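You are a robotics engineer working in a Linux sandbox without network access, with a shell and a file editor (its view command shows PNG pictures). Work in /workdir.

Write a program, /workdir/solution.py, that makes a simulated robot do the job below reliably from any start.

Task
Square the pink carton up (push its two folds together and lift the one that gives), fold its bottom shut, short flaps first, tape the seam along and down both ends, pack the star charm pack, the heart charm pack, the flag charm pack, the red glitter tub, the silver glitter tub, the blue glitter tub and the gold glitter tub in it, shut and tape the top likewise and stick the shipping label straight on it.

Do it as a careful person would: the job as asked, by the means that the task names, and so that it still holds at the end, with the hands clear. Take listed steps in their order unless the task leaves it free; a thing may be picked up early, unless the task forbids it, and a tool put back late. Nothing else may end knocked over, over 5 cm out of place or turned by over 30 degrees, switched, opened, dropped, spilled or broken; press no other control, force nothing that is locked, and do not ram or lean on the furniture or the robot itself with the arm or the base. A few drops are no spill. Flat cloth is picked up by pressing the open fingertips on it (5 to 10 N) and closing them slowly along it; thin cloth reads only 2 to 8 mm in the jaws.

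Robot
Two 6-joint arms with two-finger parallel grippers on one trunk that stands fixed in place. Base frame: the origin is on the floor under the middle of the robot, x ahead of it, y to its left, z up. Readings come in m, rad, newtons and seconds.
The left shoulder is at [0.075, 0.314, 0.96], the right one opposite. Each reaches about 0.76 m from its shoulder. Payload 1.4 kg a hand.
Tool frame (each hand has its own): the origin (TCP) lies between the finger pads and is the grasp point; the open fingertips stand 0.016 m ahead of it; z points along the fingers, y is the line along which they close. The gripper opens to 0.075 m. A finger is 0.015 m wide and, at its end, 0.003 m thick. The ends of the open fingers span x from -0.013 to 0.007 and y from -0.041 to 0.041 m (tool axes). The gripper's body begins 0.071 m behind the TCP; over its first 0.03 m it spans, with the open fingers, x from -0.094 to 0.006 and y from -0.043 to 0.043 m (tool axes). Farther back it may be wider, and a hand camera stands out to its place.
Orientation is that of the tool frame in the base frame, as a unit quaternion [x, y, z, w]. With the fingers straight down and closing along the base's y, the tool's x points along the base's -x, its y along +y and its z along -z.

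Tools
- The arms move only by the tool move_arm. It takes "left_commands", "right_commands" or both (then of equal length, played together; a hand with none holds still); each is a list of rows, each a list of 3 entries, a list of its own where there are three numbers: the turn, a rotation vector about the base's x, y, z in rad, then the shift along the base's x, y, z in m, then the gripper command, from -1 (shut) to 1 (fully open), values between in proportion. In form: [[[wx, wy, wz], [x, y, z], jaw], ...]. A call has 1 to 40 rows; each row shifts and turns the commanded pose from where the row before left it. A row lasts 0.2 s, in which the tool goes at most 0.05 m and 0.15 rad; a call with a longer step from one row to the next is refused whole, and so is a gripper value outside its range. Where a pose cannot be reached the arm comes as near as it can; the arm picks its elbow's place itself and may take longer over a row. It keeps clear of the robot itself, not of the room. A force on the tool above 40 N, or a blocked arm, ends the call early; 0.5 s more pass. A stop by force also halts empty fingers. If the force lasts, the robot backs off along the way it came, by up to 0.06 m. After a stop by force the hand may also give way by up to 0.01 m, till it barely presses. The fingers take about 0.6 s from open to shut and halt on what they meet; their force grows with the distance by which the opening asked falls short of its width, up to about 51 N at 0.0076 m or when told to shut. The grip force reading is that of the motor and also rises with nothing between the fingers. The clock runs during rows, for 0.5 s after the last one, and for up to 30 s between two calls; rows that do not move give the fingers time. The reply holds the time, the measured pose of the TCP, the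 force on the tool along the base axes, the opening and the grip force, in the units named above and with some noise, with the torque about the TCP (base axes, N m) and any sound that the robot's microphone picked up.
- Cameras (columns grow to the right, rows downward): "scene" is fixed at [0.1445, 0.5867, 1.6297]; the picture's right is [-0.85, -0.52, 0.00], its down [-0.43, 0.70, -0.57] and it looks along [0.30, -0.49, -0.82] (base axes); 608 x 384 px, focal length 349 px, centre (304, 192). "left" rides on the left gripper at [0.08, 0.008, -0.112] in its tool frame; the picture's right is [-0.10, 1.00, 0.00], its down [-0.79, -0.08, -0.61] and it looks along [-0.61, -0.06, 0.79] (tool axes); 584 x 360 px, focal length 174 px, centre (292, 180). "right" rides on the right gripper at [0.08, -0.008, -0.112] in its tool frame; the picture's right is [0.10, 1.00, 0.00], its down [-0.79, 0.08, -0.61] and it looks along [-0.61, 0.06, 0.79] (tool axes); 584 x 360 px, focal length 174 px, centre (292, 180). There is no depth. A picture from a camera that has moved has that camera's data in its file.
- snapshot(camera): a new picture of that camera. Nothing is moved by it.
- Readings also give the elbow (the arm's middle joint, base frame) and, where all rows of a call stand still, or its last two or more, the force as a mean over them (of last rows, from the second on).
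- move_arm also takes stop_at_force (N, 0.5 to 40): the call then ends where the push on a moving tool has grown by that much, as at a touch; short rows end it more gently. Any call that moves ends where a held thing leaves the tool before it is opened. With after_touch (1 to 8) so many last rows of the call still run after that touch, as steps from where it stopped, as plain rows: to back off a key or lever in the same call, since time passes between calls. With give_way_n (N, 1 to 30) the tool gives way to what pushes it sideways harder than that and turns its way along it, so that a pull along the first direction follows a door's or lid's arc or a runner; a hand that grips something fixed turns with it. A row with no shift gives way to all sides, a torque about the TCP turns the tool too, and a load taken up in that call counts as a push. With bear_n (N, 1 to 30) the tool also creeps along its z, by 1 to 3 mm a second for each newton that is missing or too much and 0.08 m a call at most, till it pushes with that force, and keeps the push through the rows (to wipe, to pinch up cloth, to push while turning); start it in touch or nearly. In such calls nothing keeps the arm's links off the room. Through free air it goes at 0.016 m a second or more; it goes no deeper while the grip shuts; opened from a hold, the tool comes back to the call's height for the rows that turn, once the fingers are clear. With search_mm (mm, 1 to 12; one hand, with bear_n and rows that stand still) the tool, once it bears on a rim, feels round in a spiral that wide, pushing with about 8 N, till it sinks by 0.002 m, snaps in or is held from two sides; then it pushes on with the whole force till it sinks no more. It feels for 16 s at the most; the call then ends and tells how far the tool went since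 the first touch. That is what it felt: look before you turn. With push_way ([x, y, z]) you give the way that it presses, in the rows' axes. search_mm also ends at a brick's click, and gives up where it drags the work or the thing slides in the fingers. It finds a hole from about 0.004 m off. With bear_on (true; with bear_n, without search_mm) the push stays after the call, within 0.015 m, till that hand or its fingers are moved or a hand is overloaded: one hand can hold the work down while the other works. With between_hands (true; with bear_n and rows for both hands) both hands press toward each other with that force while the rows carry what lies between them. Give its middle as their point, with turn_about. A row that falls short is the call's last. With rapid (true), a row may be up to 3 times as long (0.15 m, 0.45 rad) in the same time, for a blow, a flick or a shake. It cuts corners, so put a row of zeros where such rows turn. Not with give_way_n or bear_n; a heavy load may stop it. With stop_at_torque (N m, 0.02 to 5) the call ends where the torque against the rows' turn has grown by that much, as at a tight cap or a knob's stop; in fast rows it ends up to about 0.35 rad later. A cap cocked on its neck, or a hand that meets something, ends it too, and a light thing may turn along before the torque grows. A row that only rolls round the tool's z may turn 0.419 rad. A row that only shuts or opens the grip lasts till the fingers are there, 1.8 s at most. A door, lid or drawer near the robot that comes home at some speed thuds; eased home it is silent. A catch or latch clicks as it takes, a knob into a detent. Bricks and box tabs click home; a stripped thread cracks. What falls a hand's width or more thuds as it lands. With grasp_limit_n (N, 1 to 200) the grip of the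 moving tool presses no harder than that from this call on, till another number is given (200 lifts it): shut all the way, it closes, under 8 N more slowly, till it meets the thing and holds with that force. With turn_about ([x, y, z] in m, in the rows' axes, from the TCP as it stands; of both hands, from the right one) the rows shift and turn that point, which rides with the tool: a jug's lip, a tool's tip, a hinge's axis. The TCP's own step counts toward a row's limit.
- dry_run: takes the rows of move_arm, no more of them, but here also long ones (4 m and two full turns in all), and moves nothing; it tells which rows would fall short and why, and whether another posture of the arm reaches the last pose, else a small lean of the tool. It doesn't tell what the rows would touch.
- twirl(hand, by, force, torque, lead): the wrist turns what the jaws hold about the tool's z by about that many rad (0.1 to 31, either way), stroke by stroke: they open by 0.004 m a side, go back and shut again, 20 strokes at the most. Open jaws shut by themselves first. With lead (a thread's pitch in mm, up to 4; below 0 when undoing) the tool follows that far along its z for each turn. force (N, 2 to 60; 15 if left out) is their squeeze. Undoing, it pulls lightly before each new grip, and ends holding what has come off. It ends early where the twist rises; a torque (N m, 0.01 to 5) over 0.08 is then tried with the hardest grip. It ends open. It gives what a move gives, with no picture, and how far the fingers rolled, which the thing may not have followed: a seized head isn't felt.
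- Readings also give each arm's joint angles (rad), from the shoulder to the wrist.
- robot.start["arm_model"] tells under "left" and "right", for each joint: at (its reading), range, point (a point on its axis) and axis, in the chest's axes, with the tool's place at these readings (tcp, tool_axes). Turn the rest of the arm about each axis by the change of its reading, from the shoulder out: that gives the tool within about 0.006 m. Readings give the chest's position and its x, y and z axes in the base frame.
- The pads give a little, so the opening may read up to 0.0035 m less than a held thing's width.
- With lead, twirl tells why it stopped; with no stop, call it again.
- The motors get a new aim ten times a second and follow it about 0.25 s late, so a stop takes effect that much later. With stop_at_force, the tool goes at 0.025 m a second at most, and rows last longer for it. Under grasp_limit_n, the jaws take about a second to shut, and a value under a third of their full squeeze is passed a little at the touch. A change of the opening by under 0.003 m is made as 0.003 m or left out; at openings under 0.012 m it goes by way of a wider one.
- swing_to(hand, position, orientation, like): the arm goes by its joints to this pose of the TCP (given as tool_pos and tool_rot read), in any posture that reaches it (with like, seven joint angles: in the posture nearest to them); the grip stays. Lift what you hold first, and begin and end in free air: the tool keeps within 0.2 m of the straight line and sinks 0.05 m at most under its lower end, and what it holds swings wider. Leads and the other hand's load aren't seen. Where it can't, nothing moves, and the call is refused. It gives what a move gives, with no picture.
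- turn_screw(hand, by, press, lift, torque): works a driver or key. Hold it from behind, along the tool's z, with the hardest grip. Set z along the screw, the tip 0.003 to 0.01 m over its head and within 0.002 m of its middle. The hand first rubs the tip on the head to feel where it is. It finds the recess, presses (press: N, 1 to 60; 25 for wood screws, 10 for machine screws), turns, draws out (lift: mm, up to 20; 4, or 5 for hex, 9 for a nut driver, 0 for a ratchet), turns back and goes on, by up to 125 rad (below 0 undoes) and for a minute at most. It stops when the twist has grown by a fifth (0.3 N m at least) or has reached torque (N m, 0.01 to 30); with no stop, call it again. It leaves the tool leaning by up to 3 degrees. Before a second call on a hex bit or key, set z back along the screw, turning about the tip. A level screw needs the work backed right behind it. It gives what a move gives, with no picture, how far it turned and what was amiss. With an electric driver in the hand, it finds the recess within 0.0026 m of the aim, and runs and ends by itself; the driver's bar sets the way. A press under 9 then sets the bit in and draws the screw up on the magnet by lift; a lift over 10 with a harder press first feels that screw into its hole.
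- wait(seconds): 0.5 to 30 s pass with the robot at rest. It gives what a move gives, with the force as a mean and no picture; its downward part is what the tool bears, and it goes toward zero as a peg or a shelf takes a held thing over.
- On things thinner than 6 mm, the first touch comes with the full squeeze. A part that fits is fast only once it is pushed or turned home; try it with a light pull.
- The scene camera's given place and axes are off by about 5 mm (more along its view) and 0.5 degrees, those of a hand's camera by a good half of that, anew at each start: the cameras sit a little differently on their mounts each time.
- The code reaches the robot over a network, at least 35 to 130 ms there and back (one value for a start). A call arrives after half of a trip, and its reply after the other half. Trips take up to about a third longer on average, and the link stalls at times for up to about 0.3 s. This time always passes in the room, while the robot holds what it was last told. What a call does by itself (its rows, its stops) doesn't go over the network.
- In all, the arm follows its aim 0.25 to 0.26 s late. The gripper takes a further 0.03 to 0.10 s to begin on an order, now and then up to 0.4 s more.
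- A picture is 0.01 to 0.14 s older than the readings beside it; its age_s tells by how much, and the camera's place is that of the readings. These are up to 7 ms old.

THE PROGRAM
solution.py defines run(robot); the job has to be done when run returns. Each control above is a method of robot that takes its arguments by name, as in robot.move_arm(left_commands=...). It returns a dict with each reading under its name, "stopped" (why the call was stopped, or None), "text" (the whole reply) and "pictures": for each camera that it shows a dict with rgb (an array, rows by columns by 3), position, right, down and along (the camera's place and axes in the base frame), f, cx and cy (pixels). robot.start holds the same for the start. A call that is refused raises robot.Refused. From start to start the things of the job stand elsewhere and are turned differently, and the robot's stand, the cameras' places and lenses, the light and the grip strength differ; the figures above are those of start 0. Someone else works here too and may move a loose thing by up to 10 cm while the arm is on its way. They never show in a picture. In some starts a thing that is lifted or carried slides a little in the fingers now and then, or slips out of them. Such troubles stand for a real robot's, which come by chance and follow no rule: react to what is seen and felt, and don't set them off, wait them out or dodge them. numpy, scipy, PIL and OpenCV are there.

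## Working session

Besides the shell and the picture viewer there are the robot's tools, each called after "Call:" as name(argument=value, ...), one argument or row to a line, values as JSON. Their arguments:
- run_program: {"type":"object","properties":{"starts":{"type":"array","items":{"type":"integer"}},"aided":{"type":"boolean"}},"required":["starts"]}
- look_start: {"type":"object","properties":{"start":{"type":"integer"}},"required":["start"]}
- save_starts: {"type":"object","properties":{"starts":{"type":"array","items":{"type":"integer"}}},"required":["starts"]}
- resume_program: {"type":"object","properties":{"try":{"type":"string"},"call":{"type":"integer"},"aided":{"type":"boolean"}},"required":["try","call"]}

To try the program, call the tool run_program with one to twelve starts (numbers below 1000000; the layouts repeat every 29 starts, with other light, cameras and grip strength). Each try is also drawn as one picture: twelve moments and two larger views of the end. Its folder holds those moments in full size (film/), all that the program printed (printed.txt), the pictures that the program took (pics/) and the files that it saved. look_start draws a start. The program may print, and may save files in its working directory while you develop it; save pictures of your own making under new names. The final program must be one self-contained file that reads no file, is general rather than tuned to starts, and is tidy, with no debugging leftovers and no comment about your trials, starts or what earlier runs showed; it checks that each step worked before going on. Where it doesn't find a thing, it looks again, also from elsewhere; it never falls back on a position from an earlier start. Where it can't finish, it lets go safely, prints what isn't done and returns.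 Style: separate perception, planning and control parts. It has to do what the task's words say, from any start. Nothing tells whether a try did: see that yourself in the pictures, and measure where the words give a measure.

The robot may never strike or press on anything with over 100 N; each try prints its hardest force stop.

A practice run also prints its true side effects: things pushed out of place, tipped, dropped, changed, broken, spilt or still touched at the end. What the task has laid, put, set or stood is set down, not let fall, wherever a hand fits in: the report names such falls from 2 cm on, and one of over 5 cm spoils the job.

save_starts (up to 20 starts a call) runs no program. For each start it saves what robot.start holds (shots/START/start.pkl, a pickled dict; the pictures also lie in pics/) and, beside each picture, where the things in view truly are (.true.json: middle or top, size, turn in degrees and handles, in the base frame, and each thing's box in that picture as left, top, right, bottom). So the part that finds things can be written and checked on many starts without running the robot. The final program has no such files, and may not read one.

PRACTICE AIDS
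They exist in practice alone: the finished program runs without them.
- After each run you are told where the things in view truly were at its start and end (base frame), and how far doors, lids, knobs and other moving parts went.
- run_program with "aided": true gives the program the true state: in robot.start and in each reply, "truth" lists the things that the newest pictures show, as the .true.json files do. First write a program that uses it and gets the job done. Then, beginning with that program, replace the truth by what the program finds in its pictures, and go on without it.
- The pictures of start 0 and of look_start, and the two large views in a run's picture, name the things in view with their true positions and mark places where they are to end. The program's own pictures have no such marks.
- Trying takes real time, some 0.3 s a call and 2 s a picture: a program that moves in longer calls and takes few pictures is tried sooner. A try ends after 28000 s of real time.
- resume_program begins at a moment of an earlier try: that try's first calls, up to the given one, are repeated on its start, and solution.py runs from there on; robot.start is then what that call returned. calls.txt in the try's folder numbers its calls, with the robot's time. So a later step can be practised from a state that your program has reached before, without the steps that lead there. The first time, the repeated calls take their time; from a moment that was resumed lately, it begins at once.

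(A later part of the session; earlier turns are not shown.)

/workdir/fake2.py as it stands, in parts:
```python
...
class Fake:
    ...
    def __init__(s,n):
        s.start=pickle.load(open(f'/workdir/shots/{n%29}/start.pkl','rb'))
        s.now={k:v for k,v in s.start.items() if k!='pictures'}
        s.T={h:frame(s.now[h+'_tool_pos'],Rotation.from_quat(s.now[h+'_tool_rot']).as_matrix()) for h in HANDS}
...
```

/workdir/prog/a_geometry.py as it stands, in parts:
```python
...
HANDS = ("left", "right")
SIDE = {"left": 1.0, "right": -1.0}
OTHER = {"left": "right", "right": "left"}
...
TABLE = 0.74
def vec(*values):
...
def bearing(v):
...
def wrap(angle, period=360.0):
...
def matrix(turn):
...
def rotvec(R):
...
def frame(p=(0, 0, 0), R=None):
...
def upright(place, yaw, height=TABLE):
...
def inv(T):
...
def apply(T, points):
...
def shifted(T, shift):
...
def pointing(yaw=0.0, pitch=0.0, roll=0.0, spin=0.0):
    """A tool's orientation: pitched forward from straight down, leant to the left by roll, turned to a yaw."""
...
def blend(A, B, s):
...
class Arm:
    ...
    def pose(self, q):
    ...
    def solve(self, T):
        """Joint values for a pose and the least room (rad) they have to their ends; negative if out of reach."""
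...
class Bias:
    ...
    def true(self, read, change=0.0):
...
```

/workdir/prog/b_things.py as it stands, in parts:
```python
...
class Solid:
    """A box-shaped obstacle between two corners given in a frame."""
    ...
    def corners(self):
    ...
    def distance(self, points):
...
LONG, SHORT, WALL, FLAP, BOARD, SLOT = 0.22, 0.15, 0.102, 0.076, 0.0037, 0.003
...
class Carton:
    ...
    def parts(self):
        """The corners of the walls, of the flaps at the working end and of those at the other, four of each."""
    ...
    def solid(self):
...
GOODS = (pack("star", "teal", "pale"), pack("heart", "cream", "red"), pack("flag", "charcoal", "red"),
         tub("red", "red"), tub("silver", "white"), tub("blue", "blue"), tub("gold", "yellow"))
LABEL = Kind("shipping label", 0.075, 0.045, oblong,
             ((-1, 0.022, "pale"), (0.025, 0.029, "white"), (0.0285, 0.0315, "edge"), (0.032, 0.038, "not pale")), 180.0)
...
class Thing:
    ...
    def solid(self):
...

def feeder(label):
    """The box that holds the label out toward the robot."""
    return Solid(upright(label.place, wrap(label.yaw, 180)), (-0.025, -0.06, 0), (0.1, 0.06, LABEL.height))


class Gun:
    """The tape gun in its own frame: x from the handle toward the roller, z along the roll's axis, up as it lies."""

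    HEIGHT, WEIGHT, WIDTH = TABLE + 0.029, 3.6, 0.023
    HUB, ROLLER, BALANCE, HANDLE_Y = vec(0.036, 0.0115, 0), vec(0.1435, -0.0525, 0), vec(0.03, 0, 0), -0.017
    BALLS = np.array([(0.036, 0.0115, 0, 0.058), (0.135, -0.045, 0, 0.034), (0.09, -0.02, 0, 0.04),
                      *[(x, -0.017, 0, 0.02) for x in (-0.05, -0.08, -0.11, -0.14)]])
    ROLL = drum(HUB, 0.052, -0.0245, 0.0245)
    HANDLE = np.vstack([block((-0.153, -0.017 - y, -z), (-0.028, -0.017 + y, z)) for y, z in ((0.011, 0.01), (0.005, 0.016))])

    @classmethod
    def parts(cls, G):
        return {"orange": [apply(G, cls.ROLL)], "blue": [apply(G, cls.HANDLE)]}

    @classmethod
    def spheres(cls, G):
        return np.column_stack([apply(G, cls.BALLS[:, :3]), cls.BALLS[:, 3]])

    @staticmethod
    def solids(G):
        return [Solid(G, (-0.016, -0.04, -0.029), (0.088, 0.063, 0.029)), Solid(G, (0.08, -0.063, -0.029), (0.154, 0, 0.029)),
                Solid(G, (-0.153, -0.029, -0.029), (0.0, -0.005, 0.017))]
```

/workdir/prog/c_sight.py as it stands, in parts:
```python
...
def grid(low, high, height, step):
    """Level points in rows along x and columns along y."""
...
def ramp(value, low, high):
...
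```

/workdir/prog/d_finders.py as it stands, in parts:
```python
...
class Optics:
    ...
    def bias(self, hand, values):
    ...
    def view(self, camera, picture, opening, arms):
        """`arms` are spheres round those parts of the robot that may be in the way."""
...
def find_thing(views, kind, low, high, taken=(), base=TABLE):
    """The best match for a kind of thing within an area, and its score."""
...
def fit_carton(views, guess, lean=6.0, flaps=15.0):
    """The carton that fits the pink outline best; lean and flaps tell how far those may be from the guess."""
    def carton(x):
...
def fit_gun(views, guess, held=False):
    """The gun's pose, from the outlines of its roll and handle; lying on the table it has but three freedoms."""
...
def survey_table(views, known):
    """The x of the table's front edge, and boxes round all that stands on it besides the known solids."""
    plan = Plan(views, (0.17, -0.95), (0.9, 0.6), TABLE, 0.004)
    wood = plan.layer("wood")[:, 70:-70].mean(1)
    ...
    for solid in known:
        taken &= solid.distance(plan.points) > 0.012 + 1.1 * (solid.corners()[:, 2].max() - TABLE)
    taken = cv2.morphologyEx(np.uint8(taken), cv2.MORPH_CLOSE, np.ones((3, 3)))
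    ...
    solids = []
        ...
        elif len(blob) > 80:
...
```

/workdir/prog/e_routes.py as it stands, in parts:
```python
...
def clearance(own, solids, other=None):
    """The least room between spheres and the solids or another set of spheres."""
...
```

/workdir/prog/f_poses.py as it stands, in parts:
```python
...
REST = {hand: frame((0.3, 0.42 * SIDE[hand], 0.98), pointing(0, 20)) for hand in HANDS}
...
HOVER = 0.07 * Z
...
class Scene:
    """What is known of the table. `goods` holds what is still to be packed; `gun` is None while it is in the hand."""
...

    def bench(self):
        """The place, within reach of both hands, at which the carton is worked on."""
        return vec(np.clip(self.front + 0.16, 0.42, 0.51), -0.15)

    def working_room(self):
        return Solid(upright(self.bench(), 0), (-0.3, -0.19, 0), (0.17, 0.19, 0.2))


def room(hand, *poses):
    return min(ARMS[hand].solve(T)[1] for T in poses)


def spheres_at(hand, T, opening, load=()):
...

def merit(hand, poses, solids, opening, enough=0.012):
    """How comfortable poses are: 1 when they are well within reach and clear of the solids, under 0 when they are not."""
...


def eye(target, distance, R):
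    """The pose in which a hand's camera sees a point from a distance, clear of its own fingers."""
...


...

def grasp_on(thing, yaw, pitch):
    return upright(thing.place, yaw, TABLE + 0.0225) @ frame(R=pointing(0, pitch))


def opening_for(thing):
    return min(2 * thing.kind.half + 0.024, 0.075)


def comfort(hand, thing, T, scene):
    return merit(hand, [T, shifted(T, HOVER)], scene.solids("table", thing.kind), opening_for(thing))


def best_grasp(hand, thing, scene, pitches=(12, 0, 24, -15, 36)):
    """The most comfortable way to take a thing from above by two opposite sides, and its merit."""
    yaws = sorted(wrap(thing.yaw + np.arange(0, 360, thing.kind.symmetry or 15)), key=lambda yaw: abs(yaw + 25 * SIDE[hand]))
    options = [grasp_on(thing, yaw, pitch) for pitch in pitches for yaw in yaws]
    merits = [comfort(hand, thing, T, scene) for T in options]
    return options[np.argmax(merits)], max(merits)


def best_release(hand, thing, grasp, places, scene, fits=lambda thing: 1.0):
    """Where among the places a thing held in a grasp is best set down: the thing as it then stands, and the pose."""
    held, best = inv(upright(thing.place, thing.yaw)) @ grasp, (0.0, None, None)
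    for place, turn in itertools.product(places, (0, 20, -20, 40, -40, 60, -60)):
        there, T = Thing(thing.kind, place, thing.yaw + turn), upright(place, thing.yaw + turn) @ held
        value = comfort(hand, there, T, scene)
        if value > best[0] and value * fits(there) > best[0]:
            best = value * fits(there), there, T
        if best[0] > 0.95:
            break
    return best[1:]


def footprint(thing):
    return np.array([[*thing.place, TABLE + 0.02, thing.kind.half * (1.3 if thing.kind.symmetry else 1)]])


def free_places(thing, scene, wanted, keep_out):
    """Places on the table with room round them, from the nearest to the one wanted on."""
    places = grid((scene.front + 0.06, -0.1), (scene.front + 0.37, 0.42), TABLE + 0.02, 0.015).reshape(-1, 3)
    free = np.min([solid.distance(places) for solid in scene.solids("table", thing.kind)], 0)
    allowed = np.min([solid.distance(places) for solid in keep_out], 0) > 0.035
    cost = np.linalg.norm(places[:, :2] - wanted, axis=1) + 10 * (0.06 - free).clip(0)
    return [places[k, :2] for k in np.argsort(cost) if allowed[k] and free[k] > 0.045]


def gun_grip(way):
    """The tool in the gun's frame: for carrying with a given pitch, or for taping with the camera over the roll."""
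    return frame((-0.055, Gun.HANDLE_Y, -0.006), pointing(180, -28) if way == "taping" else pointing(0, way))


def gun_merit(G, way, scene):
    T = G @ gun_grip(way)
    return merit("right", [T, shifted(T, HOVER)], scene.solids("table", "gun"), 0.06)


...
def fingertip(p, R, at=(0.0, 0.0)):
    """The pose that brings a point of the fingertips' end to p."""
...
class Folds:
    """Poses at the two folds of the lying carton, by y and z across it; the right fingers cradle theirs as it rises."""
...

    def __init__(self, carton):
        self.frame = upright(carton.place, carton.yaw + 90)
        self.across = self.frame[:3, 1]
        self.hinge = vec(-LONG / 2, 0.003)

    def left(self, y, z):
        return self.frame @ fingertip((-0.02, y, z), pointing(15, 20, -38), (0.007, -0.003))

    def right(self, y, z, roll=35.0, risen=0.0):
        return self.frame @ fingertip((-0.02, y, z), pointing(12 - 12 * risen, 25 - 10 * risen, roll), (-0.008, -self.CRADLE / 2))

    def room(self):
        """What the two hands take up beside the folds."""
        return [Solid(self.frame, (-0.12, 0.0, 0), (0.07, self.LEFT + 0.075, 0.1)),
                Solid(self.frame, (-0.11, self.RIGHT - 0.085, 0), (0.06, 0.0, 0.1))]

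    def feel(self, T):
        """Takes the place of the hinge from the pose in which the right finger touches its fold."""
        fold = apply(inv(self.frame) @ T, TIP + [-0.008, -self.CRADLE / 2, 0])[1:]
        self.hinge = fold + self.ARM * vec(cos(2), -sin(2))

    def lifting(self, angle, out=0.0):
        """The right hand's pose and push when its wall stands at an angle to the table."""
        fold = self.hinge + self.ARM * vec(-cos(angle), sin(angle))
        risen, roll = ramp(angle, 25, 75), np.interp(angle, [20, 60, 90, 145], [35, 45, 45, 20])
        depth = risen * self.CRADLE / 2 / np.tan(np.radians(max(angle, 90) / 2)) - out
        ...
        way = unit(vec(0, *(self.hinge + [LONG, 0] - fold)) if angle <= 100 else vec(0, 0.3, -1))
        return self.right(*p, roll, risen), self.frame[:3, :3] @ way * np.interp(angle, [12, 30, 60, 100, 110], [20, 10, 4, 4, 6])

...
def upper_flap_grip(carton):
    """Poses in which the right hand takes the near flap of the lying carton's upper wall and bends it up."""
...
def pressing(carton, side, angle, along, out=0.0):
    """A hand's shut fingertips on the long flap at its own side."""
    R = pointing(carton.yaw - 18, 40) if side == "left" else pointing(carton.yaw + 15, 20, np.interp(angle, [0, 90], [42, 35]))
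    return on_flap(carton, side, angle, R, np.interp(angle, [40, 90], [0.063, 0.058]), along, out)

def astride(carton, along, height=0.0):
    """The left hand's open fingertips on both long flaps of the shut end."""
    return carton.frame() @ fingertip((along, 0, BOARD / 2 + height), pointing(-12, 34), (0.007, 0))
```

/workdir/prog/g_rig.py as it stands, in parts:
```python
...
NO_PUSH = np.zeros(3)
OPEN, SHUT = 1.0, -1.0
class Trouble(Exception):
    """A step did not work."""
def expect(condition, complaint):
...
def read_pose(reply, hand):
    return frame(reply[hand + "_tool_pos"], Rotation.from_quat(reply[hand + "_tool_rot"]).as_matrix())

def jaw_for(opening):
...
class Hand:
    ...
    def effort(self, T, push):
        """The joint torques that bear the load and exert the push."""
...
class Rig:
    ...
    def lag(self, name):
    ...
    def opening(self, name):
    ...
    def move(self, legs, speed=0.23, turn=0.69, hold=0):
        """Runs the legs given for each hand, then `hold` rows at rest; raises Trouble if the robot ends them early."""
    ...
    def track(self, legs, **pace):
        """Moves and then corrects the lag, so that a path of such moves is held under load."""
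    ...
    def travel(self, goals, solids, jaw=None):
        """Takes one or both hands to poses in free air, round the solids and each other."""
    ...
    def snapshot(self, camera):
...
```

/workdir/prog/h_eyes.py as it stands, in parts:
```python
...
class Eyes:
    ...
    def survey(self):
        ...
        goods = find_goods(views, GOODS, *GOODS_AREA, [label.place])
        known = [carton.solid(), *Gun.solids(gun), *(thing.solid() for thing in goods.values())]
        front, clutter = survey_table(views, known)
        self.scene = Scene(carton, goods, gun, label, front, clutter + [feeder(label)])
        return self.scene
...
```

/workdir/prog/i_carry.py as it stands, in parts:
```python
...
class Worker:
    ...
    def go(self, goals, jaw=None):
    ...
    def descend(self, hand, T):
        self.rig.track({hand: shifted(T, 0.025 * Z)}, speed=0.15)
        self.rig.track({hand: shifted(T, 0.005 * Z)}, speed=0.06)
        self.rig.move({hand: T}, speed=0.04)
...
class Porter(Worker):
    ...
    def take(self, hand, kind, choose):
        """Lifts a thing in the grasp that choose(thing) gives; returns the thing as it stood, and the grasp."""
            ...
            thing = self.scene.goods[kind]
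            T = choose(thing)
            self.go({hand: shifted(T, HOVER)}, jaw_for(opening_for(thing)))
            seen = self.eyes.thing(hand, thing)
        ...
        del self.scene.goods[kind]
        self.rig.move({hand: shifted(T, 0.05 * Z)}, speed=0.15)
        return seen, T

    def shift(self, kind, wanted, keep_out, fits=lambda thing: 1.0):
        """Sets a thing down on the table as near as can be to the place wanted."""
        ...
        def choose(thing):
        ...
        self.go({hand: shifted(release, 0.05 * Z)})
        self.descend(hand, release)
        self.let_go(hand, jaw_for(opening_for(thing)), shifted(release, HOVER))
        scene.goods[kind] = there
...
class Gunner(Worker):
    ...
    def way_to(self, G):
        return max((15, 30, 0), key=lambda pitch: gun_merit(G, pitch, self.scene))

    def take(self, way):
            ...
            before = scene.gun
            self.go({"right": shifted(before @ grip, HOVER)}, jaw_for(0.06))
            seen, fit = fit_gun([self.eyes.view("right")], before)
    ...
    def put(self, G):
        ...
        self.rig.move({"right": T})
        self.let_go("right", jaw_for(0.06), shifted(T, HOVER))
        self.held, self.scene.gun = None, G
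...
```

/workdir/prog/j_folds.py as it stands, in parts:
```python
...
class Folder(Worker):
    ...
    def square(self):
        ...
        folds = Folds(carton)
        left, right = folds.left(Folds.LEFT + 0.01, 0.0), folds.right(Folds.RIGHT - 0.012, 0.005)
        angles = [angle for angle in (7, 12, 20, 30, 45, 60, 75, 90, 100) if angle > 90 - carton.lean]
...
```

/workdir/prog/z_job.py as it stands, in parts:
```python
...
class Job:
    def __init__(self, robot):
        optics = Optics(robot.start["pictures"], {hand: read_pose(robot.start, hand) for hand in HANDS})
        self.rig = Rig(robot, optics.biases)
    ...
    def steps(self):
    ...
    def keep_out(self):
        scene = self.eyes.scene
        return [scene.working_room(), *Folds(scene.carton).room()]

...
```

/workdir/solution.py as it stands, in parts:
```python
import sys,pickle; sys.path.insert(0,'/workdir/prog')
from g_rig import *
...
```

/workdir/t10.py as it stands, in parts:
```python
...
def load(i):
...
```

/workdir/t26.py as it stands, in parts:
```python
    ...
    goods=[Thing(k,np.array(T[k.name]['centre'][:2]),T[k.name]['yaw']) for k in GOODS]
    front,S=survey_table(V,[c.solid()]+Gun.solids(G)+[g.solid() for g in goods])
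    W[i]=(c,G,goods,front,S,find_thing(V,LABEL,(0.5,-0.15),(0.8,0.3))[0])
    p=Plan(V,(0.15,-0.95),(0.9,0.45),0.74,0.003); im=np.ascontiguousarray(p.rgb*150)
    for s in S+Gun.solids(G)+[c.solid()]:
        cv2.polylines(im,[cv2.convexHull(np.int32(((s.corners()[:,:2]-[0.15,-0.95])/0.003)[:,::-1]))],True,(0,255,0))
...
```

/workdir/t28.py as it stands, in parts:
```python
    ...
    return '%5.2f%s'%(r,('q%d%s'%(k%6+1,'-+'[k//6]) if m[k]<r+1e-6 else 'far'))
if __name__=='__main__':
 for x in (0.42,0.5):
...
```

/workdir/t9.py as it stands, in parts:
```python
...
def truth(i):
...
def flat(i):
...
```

```bash
cd /workdir; cp solution.py src/survey_solution.py; cat > dev.py <<'E'
"""development harness: logging, checkpoints, resume"""
import sys,os,glob,pickle,time,traceback,json
sys.path.insert(0,'/workdir/prog')
from z_job import *
import z_job,h_eyes,d_finders
np.set_printoptions(precision=3,suppress=True,linewidth=220)
I=lambda v,k=1:'('+','.join(str(int(round(x*k))) for x in v)+')'
def startno(): return int(os.getcwd().split('start')[-1].split('_')[0])
class Proxy:
    def __init__(s,robot): s.r=robot; s.start=robot.start; s.Refused=robot.Refused; s.n=0; s.truth={}; s.fresh={}; s.note(robot.start); s.after=None
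    def note(s,reply):
        for t in reply.get('truth') or []: s.truth[t['name']]=t; s.fresh[t['name']]=t
    def __getattr__(s,name):
        def call(**k):
            s.n+=1; reply=getattr(s.r,name)(**k)
            if name=='snapshot': s.note(reply)
            else:
                s.fresh={}
                ex={k:v for k,v in reply.items() if v and ('reach' in k or not k.startswith(('left','right','chest','time','text','truth','pictures','stops so far')))}
                if ex: print('      !',str(ex)[:170])
            return reply
        return call
def told(T):
    o=[]
    for k,t in T.items():
        if k=='pink carton': o.append(f"C{I(t['centre'],1e3)} y{t['yaw']:.0f} t{t['tilt']}")
        elif 'carton' in k and abs(t.get('now',0))>2.5: o.append(''.join(w[0] for w in k.split()[2:])+f"={t['now']:.0f}")
    return ' '.join(sorted(o))
def carton_error(c,T):
    f=T.get('pink carton')
    if not f: return ''
    ws=[w.mean(0) for w in c.parts()[:2]]; e=min((w-f['centre'] for w in ws),key=np.linalg.norm)
    return f"err{I(e,1e3)} {wrap(c.yaw-f['yaw'],180):.1f}"
def show(c): return f"{I(c.place,1e3)} y{c.yaw:.0f} l{c.lean:.0f} f{I(c.flaps)}"
class Dev:
    def __init__(s,robot,verbose=(),peek=()):
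        s.robot=Proxy(robot); s.verbose,s.peek=verbose,peek; s.step=''; s.done=[]; s.k=0; s.saved=[]
        state=None
        if robot.start['time']>0.5:
            for f in sorted(glob.glob(f'/workdir/runs/*_start{startno()}*/ck_*.pkl')):
                t=float(f.split('_')[-1][:-4])
                if abs(t-robot.start['time'])<0.4:
                    c=pickle.load(open(f,'rb'))
                    if all(gap(c['read'][h],read_pose(robot.start,h))[0]<0.002 for h in HANDS): state=c
            if not state: raise SystemExit('no checkpoint')
            s.robot.start=dict(robot.start,pictures=state['pictures']); s.robot.n=state['n']; s.done=state['done']; s.robot.truth=state['truth']
        s.pictures={h:{k:v for k,v in p.items() if k!='rgb'} for h,p in s.robot.start['pictures'].items()}
        s.job=job=Job(s.robot)
        if state:
            job.rig.hands=state['hands']; job.eyes.optics=state['optics']; job.eyes.scene=state['scene']
            for name,d in state['own'].items(): (job if name=='job' else getattr(job,name)).__dict__.update(d)
        s.hook()
    def log(s,tag):
        rig=s.job.rig; t=f"[{rig.now['time']:.0f}] {tag}"
        for h in s.moved:
            t+=f" {h[0]}{I(rig.pose(h)[:3,3],1e3)} e{I(rig.lag(h),1e3)} F{I(rig.now[h+'_contact_force'])} w{rig.opening(h)*1e3:.0f}"
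        print(t,'|',told(s.robot.fresh),flush=True)
    def hook(s):
        rig,eyes=s.job.rig,s.job.eyes; move,view=rig.move,eyes.view
        def match(names): return any(n in s.step for n in names)
        def moved(legs,**k):
            fr=sys._getframe(1); name=fr.f_code.co_name
            if name=='track': fr=fr.f_back
            tag=f'{fr.f_code.co_name}:{fr.f_lineno}'; s.moved=list(legs)
            try: move(legs,**k)
            finally:
                if name!='travel' and match(s.peek): s.robot.snapshot(camera='scene')
                if name!='travel' and match(s.verbose): s.log(tag)
        rig.move=moved
        def viewed(camera):
            v=view(camera); s.k+=1
            if s.step!='find the things' or os.path.exists('/workdir/KEEP_SURVEY'):
                w=copy.copy(v); w.rgb=np.uint8(v.rgb.clip(0,255)); w.clear=np.uint8(v.clear); w.truth=dict(s.robot.fresh); w.step=s.step; w.index=s.k; v.index=s.k
                pickle.dump(w,open(f'v{s.k:03d}.pkl','wb'))
            return v
        eyes.view=viewed
        ids=lambda V:[getattr(v,'index',0) for v in V]
        def fc(views,guess,*a):
            c,fit=d_finders.fit_carton(views,guess,*a); pickle.dump((guess,a,c),open(f'fit{ids(views)[0]:03d}.pkl','wb'))
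            print(f"   carton {ids(views)} {show(c)} a{fit.agreement:.2f} n{fit.count} {carton_error(c,s.robot.fresh)} | {told(s.robot.fresh)}"); return c,fit
        def ft(views,kind,*a):
            th,sc=d_finders.find_thing(views,kind,*a); t=s.robot.fresh.get(kind.name)
            print(f"   {kind.name} {ids(views)[:3]} {I(th.place,1e3)} s{sc:.2f}",t and f"err{I(th.place-t['centre'][:2],1e3)} {wrap(th.yaw-t['yaw'],90) if kind.symmetry else 0:.0f} z{t['centre'][2]} t{t.get('tilt')}"); return th,sc
        def fg(views,guess,**k):
            G,fit=d_finders.fit_gun(views,guess,**k); t=s.robot.fresh.get('blue tape gun')
            print(f"   gun {ids(views)} {I(G[:3,3],1e3)} y{bearing(G[:,0]):.0f} d{I((inv(guess)@G)[:3,3],1e3)}{I(np.degrees(rotvec((inv(guess)@G)[:3,:3])))} a{fit.agreement:.2f} n{fit.count}",t and f"err{I(G[:3,3]-t['centre'],1e3)} {wrap(bearing(G[:,0])-t['yaw']):.1f}"); return G,fit
        for m in list(sys.modules.values()):
            if getattr(m,'__file__',None) and '/prog/' in m.__file__ and os.path.basename(m.__file__)>='h':
                m.fit_carton,m.find_thing,m.fit_gun=fc,ft,fg
    def checkpoint(s):
        job=s.job; job.rig.now=s.robot.wait(seconds=0.5); t=job.rig.now['time']
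        plain=lambda o:{k:v for k,v in o.__dict__.items() if not isinstance(v,(Rig,Eyes,Worker)) and not callable(v)}
        own={k:plain(v) for k,v in job.__dict__.items() if isinstance(v,Worker)}; own['job']=plain(job)
        pickle.dump(dict(n=s.robot.n,done=s.done,hands=job.rig.hands,optics=job.eyes.optics,scene=job.eyes.scene,own=own,pictures=s.pictures,truth=s.robot.truth,
                         read={h:read_pose(job.rig.now,h) for h in HANDS}),open(f'ck_{len(s.done):02d}_{t:.2f}.pkl','wb'))
        print(f'== {len(s.done)} {s.step}: t={t:.1f} call {s.robot.n}',flush=True)
    def run(s,last=None,steps=None):
        try:
            for words,step in steps or s.job.steps():
                if words in s.done: continue
                s.step=words
                s.job.persist(step) if hasattr(s.job,'persist') else step()
                s.done.append(words); s.checkpoint()
                if last and last in words: break
        except Trouble as e: print('TROUBLE',s.step,':',e,'@',[f'{f.name}:{f.lineno}' for f in traceback.extract_tb(e.__traceback__)][1:5]); s.robot.snapshot(camera='scene'); print(told(s.robot.fresh))
        except Exception: traceback.print_exc(file=sys.stdout)
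        print(' '*2600+'.')
E
cat > dry.py <<'E'
"""kinematic dry run with oracle eyes: python3 dry.py [-f FIRST_STEP] [-l LAST] START.."""
import sys,os,pickle,time,traceback
sys.path.insert(0,'/workdir/prog')
from z_job import *
import z_job,h_eyes
np.set_printoptions(precision=3,suppress=True,linewidth=220)
W=pickle.load(open('/workdir/worlds.pkl','rb'))
MODS=[m for m in list(sys.modules.values()) if '/prog/' in (getattr(m,'__file__',None) or '')]
def soft(ok,why):
    if not ok and ('reach' in why or 'room' in why): raise Trouble(why)
for m in MODS:
    m.expect=soft; m.fit_gun=lambda v,g,**k:(g,Fit(0,0,1,99)); m.fit_carton=lambda v,g,*a:(g,Fit(0,0,1,99))
class Fake:
    class Refused(Exception): pass
    def __init__(s,n):
        s.start=pickle.load(open(f'/workdir/shots/{n%29}/start.pkl','rb')); s.now={k:v for k,v in s.start.items() if k!='pictures'}
        s.T={h:read_pose(s.now,h) for h in HANDS}; s.worst={}; s.job=None
    def note(s,key,v):
        if v<s.worst.get(key,(9,))[0]:
            f=[f for f in traceback.extract_stack() if '/prog/' in f.filename and f.name not in('move','play','track','travel','go','anchor')][-1]; s.worst[key]=(v,f'{f.name}:{f.lineno}')
    def put(s):
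        B={}
        for h in HANDS:
            q,r=ARMS[h].solve(s.T[h]); s.note('room '+h[0],r)
            s.now[h+'_tool_pos']=s.T[h][:3,3].tolist(); s.now[h+'_tool_rot']=Rotation.from_matrix(s.T[h][:3,:3]).as_quat().tolist()
            H=s.job.rig.hands[h]; B[h]=spheres_at(h,H.bias.true(s.T[h],-H.effort(H.aim,NO_PUSH)/Arm.STIFFNESS),s.now[h+'_width'],H.load)
            sc=s.job.eyes.scene
            if sc:
                s.note('clutter',clearance(B[h],sc.clutter+STAND))
                others=sc.solids('table','carton')[len(STAND)+len(sc.clutter):]
                if others: s.note('things',clearance(B[h][[0,1,2,3,4,-1]],others))
        big=lambda b:b[b[:,3]>0.015]
        s.note('arms',clearance(big(B['left']),STAND[:0]+[Solid(frame(),(9,9,9),(10,10,10))],big(B['right'])))
    def move_arm(s,**k):
        n=max(map(len,k.values()))
        for i in range(n):
            for key,rows in k.items():
                h=key[:-9]; w,d,j=rows[i]; assert len(rows)==n and np.linalg.norm(d)<=0.05 and np.linalg.norm(w)<=0.15,(w,d)
                s.T[h]=frame(s.T[h][:3,3]+d,matrix(w)@s.T[h][:3,:3]); s.now[h+'_width']=(j+1)*0.0375
            s.put()
        s.now['time']+=0.2*n+0.6; s.now['stopped']=None
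        return dict(s.now)
    def swing_to(s,hand,position,orientation): s.T[hand]=frame(position,Rotation.from_quat(orientation).as_matrix()); s.put(); return dict(s.now)
    def wait(s,seconds): s.now['time']+=seconds; return dict(s.now)
def world(n):
    w=W[n]
    if isinstance(w,Scene): return copy.deepcopy(w)
    c,G,goods,front,S,label=w; return Scene(c,{g.kind:g for g in goods},G,label,front,S+[feeder(label)])
def oracle(job,n):
    e=job.eyes
    def survey():
        job.rig.travel(REST,UNSURVEYED,OPEN); e.scene=world(n); return e.scene
    e.survey=survey; e.view=lambda c:None; e.thing=lambda h,t:t; e.goods=lambda k:None
    if hasattr(sys.modules['__main__'],'more'): more(job)
exec(open('/workdir/dry_more.py').read()) if os.path.exists('/workdir/dry_more.py') else None
if __name__=='__main__':
  a=sys.argv[1:]; first=last=None; every='-v' in a; a=[x for x in a if x!='-v']
  if '-l' in a: k=a.index('-l'); last=a[k+1]; del a[k:k+2]
  if '-f' in a: k=a.index('-f'); first=a[k+1]; del a[k:k+2]
  for n in (map(int,a) if a else W):
    r=Fake(n); job=r.job=Job(r); oracle(job,n); t0=time.time(); out=[]; on=not first
    for words,step in job.steps():
        r.worst={}; on=on or first in words
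        try: step()
        except Trouble as e: out.append(f'   TROUBLE {words}: {e} {[f"{f.name}:{f.lineno}" for f in traceback.extract_tb(e.__traceback__)][1:4]}'); break
        lim={'room l':0.1,'room r':0.1,'clutter':0.004,'things':0.0,'arms':0.012}
        bad=[f'{k} {v:.3f}@{w}' for k,(v,w) in r.worst.items() if v<lim[k] or every]
        if bad and on: out.append(f'   {words}: '+', '.join(bad))
        if last and last in words: break
    print(n,f"t={r.now['time']:.0f} cpu={time.time()-t0:.0f}",*out,sep='\n' if out else ' ')
E
python3 dry.py
```

```text
0
t=176 cpu=5
   lay the gun aside: things -0.005@descend:25
   square the carton up: things -0.007@square:28
1
t=242 cpu=12
   TROUBLE make room: the goods stay in the way ['make_room:36', 'clear:101']
4
t=217 cpu=7
   fold the bottom's long flaps: clutter -0.003@fold_long_flaps:124
6
t=231 cpu=8
   lay the gun aside: things -0.005@descend:25
   fold the bottom's long flaps: clutter -0.003@fold_long_flaps:124
7
t=103 cpu=5
   lay the gun aside: things -0.005@descend:25
   TROUBLE square the carton up: the right hand can't reach where it has to go ['square:21', 'go:19', 'travel:191']
8
t=21 cpu=1
   TROUBLE make room: the red glitter tub can't be reached ['make_room:36', 'clear:100', 'shift:76']
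10
t=191 cpu=6
   lay the gun aside: things -0.005@descend:25
   make room: clutter 0.000@take:62
   TROUBLE fold the bottom's long flaps: the left hand can't reach where it has to go ['fold_long_flaps:129', 'press_long_flaps:134', 'go:19']
14
t=205 cpu=10
   TROUBLE make room: the goods stay in the way ['make_room:36', 'clear:101']
19
t=219 cpu=12
   lay the gun aside: things -0.005@descend:25
   TROUBLE make room: the goods stay in the way ['make_room:36', 'clear:101']
20
t=2 cpu=1
   TROUBLE lay the gun aside: the right hand can't reach where it has to go ['gun_aside:33', 'make_room:165', 'carry_to:154']
24
t=3 cpu=0
   TROUBLE make room: the gold glitter tub can't be reached ['make_room:36', 'clear:100', 'shift:76']
28
t=51 cpu=2
   TROUBLE square the carton up: the right hand can't reach where it has to go ['square:21', 'go:19', 'travel:191']
```

```bash
cd /workdir; cat > t30.py <<'E'
from t28 import *
from t9 import truth,flat
for p in (24,36,44,50):
    print(p,[lim('left',frame((r,0.3,0.7625),pointing(0,p))) for r in 0.06+np.array([0.6,0.63,0.66,0.68,0.69,0.7])], 'hover',[lim('left',frame((r,0.3,0.8325),pointing(0,p))) for r in 0.06+np.array([0.6,0.63,0.66,0.68,0.69,0.7])])
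for i in range(29):
    T=truth(i); L=T['shipping label']
    for k in GOODS:
        t=T[k.name]; p=np.array(t['centre'][:2]); d=[np.linalg.norm(p-ARMS[h].base[:2]) for h in HANDS]
        if min(d)>0.615: print(i,k.name,p,np.round(d,3),'yaw rel',[round(wrap(t['yaw']-bearing(p-ARMS[h].base[:2]),90)) for h in HANDS] if k.symmetry else '','label frame',apply(inv(upright(L['centre'],L['yaw']+90)),[*p,0])[:2]*1e3)
for i in (7,28,17,25,4,14,0):
    f=Folds(flat(i)); r=f.right(f.RIGHT-0.012,0.005); l=f.left(f.LEFT+0.01,0)
    print(i,[lim('right',T) for T in [shifted(r,HOVER),r]+[f.lifting(a)[0] for a in (30,60,90,110,138)]],[lim('left',T) for T in (shifted(l,HOVER),l)],[lim('right',T) for T in upper_flap_grip(replace(flat(i),lean=6))])
E
python3 t30.py
```

```text
24 ['-0.16far', '-0.40far', '-0.66far', '-0.84far', '-0.93far', '-1.02far'] hover ['-0.24far', '-0.48far', '-0.74far', '-0.91far', '-1.01far', '-1.10far']
36 [' 0.71far', ' 0.32far', '-0.25far', '-0.41far', '-0.49far', '-0.58far'] hover [' 0.62far', ' 0.13far', '-0.31far', '-0.47far', '-0.55far', '-0.64far']
44 [' 0.97far', ' 0.71far', ' 0.32far', '-0.17far', '-0.25far', '-0.33far'] hover [' 0.92far', ' 0.65far', ' 0.20far', '-0.21far', '-0.29far', '-0.37far']
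50 [' 1.06q2+', ' 0.89far', ' 0.61far', ' 0.33far', ' 0.07far', '-0.16far'] hover [' 1.08far', ' 0.86far', ' 0.56far', ' 0.26far', '-0.11far', '-0.19far']
8 red glitter tub [ 0.67 -0.  ] [0.68 0.68] yaw rel  label frame [-74.44 -74.64]
8 blue glitter tub [ 0.65 -0.09] [0.71 0.62] yaw rel  label frame [ -90.36 -163.25]
14 blue glitter tub [0.61 0.  ] [0.63 0.63] yaw rel  label frame [-80.22 -23.81]
16 gold glitter tub [ 0.61 -0.  ] [0.63 0.62] yaw rel  label frame [-68.18 -81.25]
20 heart charm pack [0.72 0.09] [0.69 0.76] yaw rel [19, -29] label frame [ 18.55 110.54]
23 blue glitter tub [0.71 0.11] [0.67 0.77] yaw rel  label frame [ 16.85 117.46]
24 flag charm pack [ 0.69 -0.1 ] [0.75 0.66] yaw rel [-44, -4] label frame [ -34. -124.]
24 gold glitter tub [0.62 0.01] [0.63 0.64] yaw rel  label frame [-105.  -12.]
27 flag charm pack [0.66 0.08] [0.64 0.71] yaw rel [-1, 37] label frame [-75.49  67.13]
27 red glitter tub [ 0.65 -0.01] [0.66 0.65] yaw rel  label frame [-104.21  -15.13]
27 silver glitter tub [0.68 0.24] [0.62 0.82] yaw rel  label frame [-31.08 226.84]
7 ['-0.16q4+', ' 0.02q4+', '-0.07q4+', '-0.11q4+', ' 0.13q4+', ' 0.44q4+', ' 0.76q3+'] [' 0.65q6+', ' 0.65q6+'] [' 0.15q2-', ' 0.13q3+', ' 0.27q3+']
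28 ['-0.18q4+', ' 0.02q4+', '-0.06q4+', '-0.09q4+', ' 0.19q4+', ' 0.52q4+', ' 0.92q4+'] [' 0.78q6+', ' 0.78q6+'] [' 0.34q3+', ' 0.24q3+', ' 0.36q3+']
17 [' 0.03q4+', ' 0.22q4+', ' 0.11q4+', ' 0.08q4+', ' 0.36q4+', ' 0.65q4+', ' 0.94q4+'] [' 0.94q3+', ' 0.92q3+'] [' 0.50q3+', ' 0.46q3+', ' 0.56q3+']
25 [' 0.18q4+', ' 0.36q4+', ' 0.23q4+', ' 0.18q4+', ' 0.44q4+', ' 0.72q4+', ' 1.00q3+'] [' 1.12far', ' 1.06q2+'] [' 0.44q3+', ' 0.35q3+', ' 0.46q3+']
4 [' 0.63q4+', ' 0.81q5-', ' 0.69q4+', ' 0.66q4+', ' 0.73q5-', ' 0.95q5-', ' 1.01q3+'] [' 0.87far', ' 0.90far'] [' 0.77q3+', ' 0.69q3+', ' 0.78q3+']
14 [' 0.23q4+', ' 0.42q4+', ' 0.30q4+', ' 0.26q4+', ' 0.53q4+', ' 0.73q4+', ' 0.89q4+'] ['-0.22far', '-0.20far'] [' 0.79q3+', ' 0.80q3+', ' 0.87q3+']
0 [' 0.72q4+', ' 0.80q5-', ' 0.77q4+', ' 0.71q5-', ' 0.77q5-', ' 0.98q5-', ' 0.99q4+'] [' 1.12q5-', ' 1.12q5-'] [' 0.98q5+', ' 1.02q5+', ' 1.01q5+']
```

```bash
cd /workdir; python3 - <<'E'
import re
def sub(f,*pairs):
    s=open(f).read()
    for a,b in pairs:
        assert a in s,(f,a[:60]); s=s.replace(a,b)
    open(f,'w').write(s)
open('ed.py','w').write('''def sub(f,*pairs):
    f='/workdir/prog/'+f if '/' not in f else f
    s=open(f).read()
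    for a,b in pairs:
        assert a in s,(f,a[:70]); s=s.replace(a,b)
    open(f,'w').write(s)
def between(f,a,b,new):
    f='/workdir/prog/'+f if '/' not in f else f
    s=open(f).read(); i=s.index(a); j=s.index(b,i+1) if b else len(s)
    open(f,'w').write(s[:i]+new+s[j:])
''')
E
python3 - <<'E'
import sys; sys.path.insert(0,'/workdir')
from ed import *
between('b_things.py','def feeder(','class Gun:','''def feeder(label):
    """The box that holds the label out toward the robot, and the label's free end."""
    T = upright(label.place, wrap(label.yaw, 180))
    return [Solid(T, (-0.022, -0.06, 0), (0.1, 0.06, LABEL.height)), Solid(T, (-0.046, -0.031, 0.068), (0, 0.031, 0.08))]


''')
sub('h_eyes.py',("known = [carton.solid(), *Gun.solids(gun),","known = [carton.solid(), *Gun.solids(gun), *feeder(label),"),("clutter + [feeder(label)]","clutter + feeder(label)"))
sub('d_finders.py',("        taken &= solid.distance(plan.points) > 0.012 + 1.1 * (solid.corners()[:, 2].max() - TABLE)","        taken &= solid.distance(plan.points) > 0.012 + min(0.06, 1.1 * (solid.corners()[:, 2].max() - TABLE))"))
between('f_poses.py','    def bench(self):','def room(','''    def bench(self):
        """The place, within reach of both hands, at which the carton is worked on."""
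        return vec(np.clip(self.front + 0.145, 0.42, 0.5), -0.165)

    def working_room(self):
        """What the carton sweeps as it is turned round and over."""
        return [Solid(upright(self.bench(), 0), (-x, -y, 0), (x, y, 0.2)) for x, y in ((0.15, 0.13), (0.09, 0.165))]


''')
between('f_poses.py','def merit(','def eye(','''def swept(hand, poses, opening, below=0.05):
    """Boxes round those parts of a hand that come down among the things on the table."""
    low = [ball for T in poses for ball in spheres_at(hand, T, opening) if ball[2] - ball[3] < TABLE + below]
    return [Solid(upright(ball, 0), (-ball[3], -ball[3], 0), (ball[3], ball[3], 0.1)) for ball in low]


def merit(hand, poses, solids, opening, enough=0.012):
    """How comfortable poses are: 1 when they are well within reach and clear of the solids, under 0 when they are not."""
    reach = room(hand, *poses) / 0.25 - 0.2
    if reach < 0:
        return reach - 10
    free = min(clearance(spheres_at(hand, T, opening), solids) for T in poses) / enough + 0.4
    return min(reach, 1) * min(free, 1) if free > 0 else free


''')
between('f_poses.py','def grasp_on(','def footprint(','''def opening_for(thing):
    return min(2 * thing.kind.half + 0.024, 0.075)


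def hover(T):
    """Above a grasp, and for a slanting one somewhat nearer."""
    return shifted(T, HOVER - 0.02 * T[:3, 2] * [1, 1, 0])


def comfort(hand, thing, T, solids):
    return merit(hand, [T, hover(T)], solids, opening_for(thing))


def best_grasp(hand, thing, solids):
    """The most comfortable way to take a thing from above by two opposite sides, and its merit.

    Far things are taken with the hand slanting, nearer than by their middle, and if need be a little askew.
    """
    yaws = sorted(wrap(thing.yaw + np.arange(0, 360, thing.kind.symmetry or 15)), key=lambda yaw: abs(yaw + 25 * SIDE[hand]))
    best = -np.inf, None
    for pitch, askew, worth in ((12, 0, 1), (0, 0, 1), (24, 0, 1), (-15, 0, 1), (36, 0, 0.95), (44, 0, 0.9), (50, 0, 0.8),
                                (50, 12, 0.5), (50, -12, 0.5)):
        short = (thing.kind.half - 0.016) * (pitch > 45)
        for yaw in yaws:
            if best[0] < worth:
                T = upright(thing.place, yaw + askew) @ frame((-short, 0, 0.0225), pointing(0, pitch))
                value = comfort(hand, thing, T, solids)
                best = max(best, (min(value, value * worth), T), key=lambda option: option[0])
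    return best[::-1]


def best_release(hand, thing, grasp, places, solids, fits):
    """Where among the places a thing held in a grasp is best set down: the thing as it then stands, and the pose."""
    held, best = inv(upright(thing.place, thing.yaw)) @ grasp, (0.0, None, None)
    for rank, place in enumerate(places):
        worth = 1 - 0.5 * rank / len(places)
        for turn in (0, 20, -20, 40, -40, 60, -60):
            there, T = Thing(thing.kind, place, thing.yaw + turn), upright(place, thing.yaw + turn) @ held
            if best[0] < worth and (value := worth * comfort(hand, there, T, solids)) > best[0]:
                best = max(best, (value * fits(there), there, T), key=lambda option: option[0])
    return best[1:]


''')
between('f_poses.py','def free_places(','def gun_grip(','''def free_places(thing, scene, wanted, keep_out):
    """Places on the table with room round them, from the nearest to the one wanted on."""
    places = grid((scene.front + 0.055, -0.1), (scene.front + 0.37, 0.45), TABLE + 0.02, 0.015).reshape(-1, 3)
    size = footprint(thing)[0, 3]
    free = np.min([solid.distance(places) for solid in scene.solids("table", thing.kind)], 0) - size
    allowed = np.min([solid.distance(places) for solid in keep_out], 0) > size + 0.008
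    cost = np.linalg.norm(places[:, :2] - wanted, axis=1) + 10 * (0.03 - free).clip(0)
    return [places[k, :2] for k in np.argsort(cost) if allowed[k] and free[k] > 0.01][:60]


''')
between('f_poses.py','    def __init__(self, carton):\n        self.frame = upright(carton.place, carton.yaw + 90)','    def feel(self','''    def __init__(self, carton):
        self.frame = upright(carton.place, carton.yaw + 90)
        self.across, self.hinge = self.frame[:3, 1], vec(-LONG / 2, 0.003)
        self.x, self.pitch, self.ease = np.interp(carton.place[0], [0.35, 0.5], [0.03, -0.02]), 20.0, 0.0
        while self.pitch < 40 and room("left", shifted(self.left(), HOVER)) < 0.25:
            self.pitch += 2
        while self.ease < 1.2 and room("right", shifted(self.right(), HOVER), self.lifting(60)[0]) < 0.12:
            self.ease += 0.1

    def left(self):
        """The left fingertip on the table beside its fold."""
        return self.frame @ fingertip((self.x, self.LEFT + 0.01, 0), pointing(15, self.pitch, -38), (0.007, -0.003))

    def right(self, y=RIGHT - 0.012, z=0.005, roll=35.0, risen=0.0):
        """The corner of the right hand's lower finger at a point: to begin with, as high as the notch in the fold."""
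        R = pointing((12 - 8 * self.ease) * (1 - risen), 25 + 2 * self.ease - 10 * risen * (1 - self.ease), roll)
        return self.frame @ fingertip((self.x, y, z), R @ np.eye(3), (-0.008, -self.CRADLE / 2))

    def room(self):
        """What the two hands take up beside the folds."""
        return swept("left", [self.left(), shifted(self.left(), 0.02 * self.across)], 0) + \\
            swept("right", [self.right(), shifted(self.right(), -0.02 * self.across)], self.CRADLE, 0.075)

''')
sub('f_poses.py',("z=0.005, roll=35.0, risen=0.0):","z=0.005, angle=0.0):"),
("""        R = pointing((12 - 8 * self.ease) * (1 - risen), 25 + 2 * self.ease - 10 * risen * (1 - self.ease), roll)
        return self.frame @ fingertip((self.x, y, z), R @ np.eye(3), (-0.008, -self.CRADLE / 2))
""","""        risen = ramp(angle, 25, 75)
        R = pointing((12 - 8 * self.ease) * (1 - risen), 25 + 2 * self.ease - 10 * risen * (1 - self.ease), self.roll(angle))
        return self.frame @ fingertip((self.x, y, z), R, (-0.008, -self.CRADLE / 2))

    def roll(self, angle):
        return np.interp(angle, [20, 60, 90, 145], vec(35, 45, 45, 20) - self.ease * vec(9, 7, 0, 0))
"""),
("risen, roll = ramp(angle, 25, 75), np.interp(angle, [20, 60, 90, 145], [35, 45, 45, 20])","risen, roll = ramp(angle, 25, 75), self.roll(angle)"),
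("self.right(*p, roll, risen)","self.right(*p, angle)"),
("""    R = pointing(carton.yaw - 18, 40) if side == "left" else pointing(carton.yaw + 15, 20, np.interp(angle, [0, 90], [42, 35]))
""","""    if side == "left":
        R = pointing(carton.yaw - 18, np.interp(angle, [35, 90], [52, 40]))
    else:
        R = pointing(carton.yaw + 15, 20, np.interp(angle, [0, 90], [42, 35]))
"""),
("""    T = G @ gun_grip(way)
    return merit("right", [T, shifted(T, HOVER)],""","""    T = G @ gun_grip(way)
    return merit("right", [T, hover(T)],"""),("pointing(-12, 34)","pointing(-12, 37)"))
sub('j_folds.py',("left, right = folds.left(Folds.LEFT + 0.01, 0.0), folds.right(Folds.RIGHT - 0.012, 0.005)","left, right = folds.left(), folds.right()"))
sub('z_job.py',("[scene.working_room(), *Folds(scene.carton).room()]","scene.working_room() + Folds(scene.carton).room()"))
sub('i_carry.py',("(15, 30, 0)","(15, 28, 0, 42)"),("shifted(before @ grip, HOVER)","hover(before @ grip)"),("jaw_for(0.06), shifted(T, HOVER))","jaw_for(0.06), hover(T))"),
("self.go({hand: shifted(T, HOVER)}, jaw_for","self.go({hand: hover(T)}, jaw_for"),("shifted(release, HOVER)","hover(release)"),
("""        self.rig.move({hand: shifted(T, 0.05 * Z)}, speed=0.15)""","""        self.rig.move({hand: blend(T, hover(T), 0.7)}, speed=0.15)"""),
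("""        self.rig.track({hand: shifted(T, 0.025 * Z)}, speed=0.15)
""","""        self.rig.track({hand: blend(T, hover(T), 0.35)}, speed=0.15)
"""))
between('i_carry.py','    def shift(self','        self.descend(hand, release)','''    def reach_for(self, kind, keep_out):
        """The hand that can take a thing, once any other goods that hinder it are out of the way."""
        scene, thing = self.scene, self.scene.goods[kind]
        for without in ([kind], GOODS):
            options = {hand: best_grasp(hand, thing, scene.solids("table", *without)) for hand in HANDS}
            hand = "left" if options["left"][1] > 0.35 else max(HANDS, key=lambda name: options[name][1])
            if options[hand][1] > 0:
                break
        else:
            raise Trouble(f"the {kind.name} can't be reached")
        if without is GOODS:
            needed = swept(hand, [options[hand][0]], opening_for(thing))
            for other in list(scene.goods.values()):
                if other.kind != kind and clearance(footprint(other), needed) < 0:
                    self.shift(other.kind, other.place, keep_out + needed)
        return hand

    def shift(self, kind, wanted, keep_out, fits=lambda thing: 1.0):
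        """Sets a thing down on the table as near as can be to the place wanted."""
        scene, hand = self.scene, self.reach_for(kind, keep_out)
        self.go({OTHER[hand]: REST[OTHER[hand]]})
        thing, T = self.take(hand, kind, lambda thing: best_grasp(hand, thing, scene.solids("table", kind)))
        there, release = best_release(hand, thing, T, free_places(thing, scene, wanted, keep_out), scene.solids("table"), fits)
        there, release = (thing, T) if there is None else (there, release)
        self.go({hand: blend(release, hover(release), 0.7)})
''')
sub('i_carry.py',("            T = choose(thing)\n","            T, value = choose(thing)\n            expect(value > 0, f\"the {kind.name} can't be reached\")\n"))
sub('/workdir/t26.py',("[c.solid()]+Gun.solids(G)+[g","[c.solid()]+feeder(lab)+Gun.solids(G)+[g"),("    goods=[","    lab=find_thing(V,LABEL,(0.5,-0.15),(0.8,0.3))[0]\n    goods=["),("S+Gun.solids(G)","S+feeder(lab)+Gun.solids(G)"))
sub('/workdir/dry.py',("S+[feeder(label)]","S+feeder(label)"))
E
python3 t26.py >/dev/null; python3 dry.py
```

```text
0
t=225 cpu=8
   lay the gun aside: things -0.005@descend:25
1 t=231 cpu=7
4
t=215 cpu=6
   square the carton up: clutter -0.018@square:28
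   fold the bottom's long flaps: clutter -0.002@fold_long_flaps:124
6
t=228 cpu=7
   lay the gun aside: things -0.005@descend:25
   fold the bottom's long flaps: clutter -0.002@fold_long_flaps:124
7
t=2 cpu=3
   TROUBLE lay the gun aside: there is no room for the tape gun ['gun_aside:33', 'make_room:175', 'soft:10']
8 t=198 cpu=4
10
t=209 cpu=5
   lay the gun aside: things -0.005@descend:25
14 t=199 cpu=5
19
t=245 cpu=9
   lay the gun aside: things -0.005@descend:25
20 t=213 cpu=9
24 t=180 cpu=5
28
t=197 cpu=7
   lay the gun aside: clutter 0.004@put:149, things -0.005@descend:25
   stand it bottom up: clutter -0.008@stand:48
```

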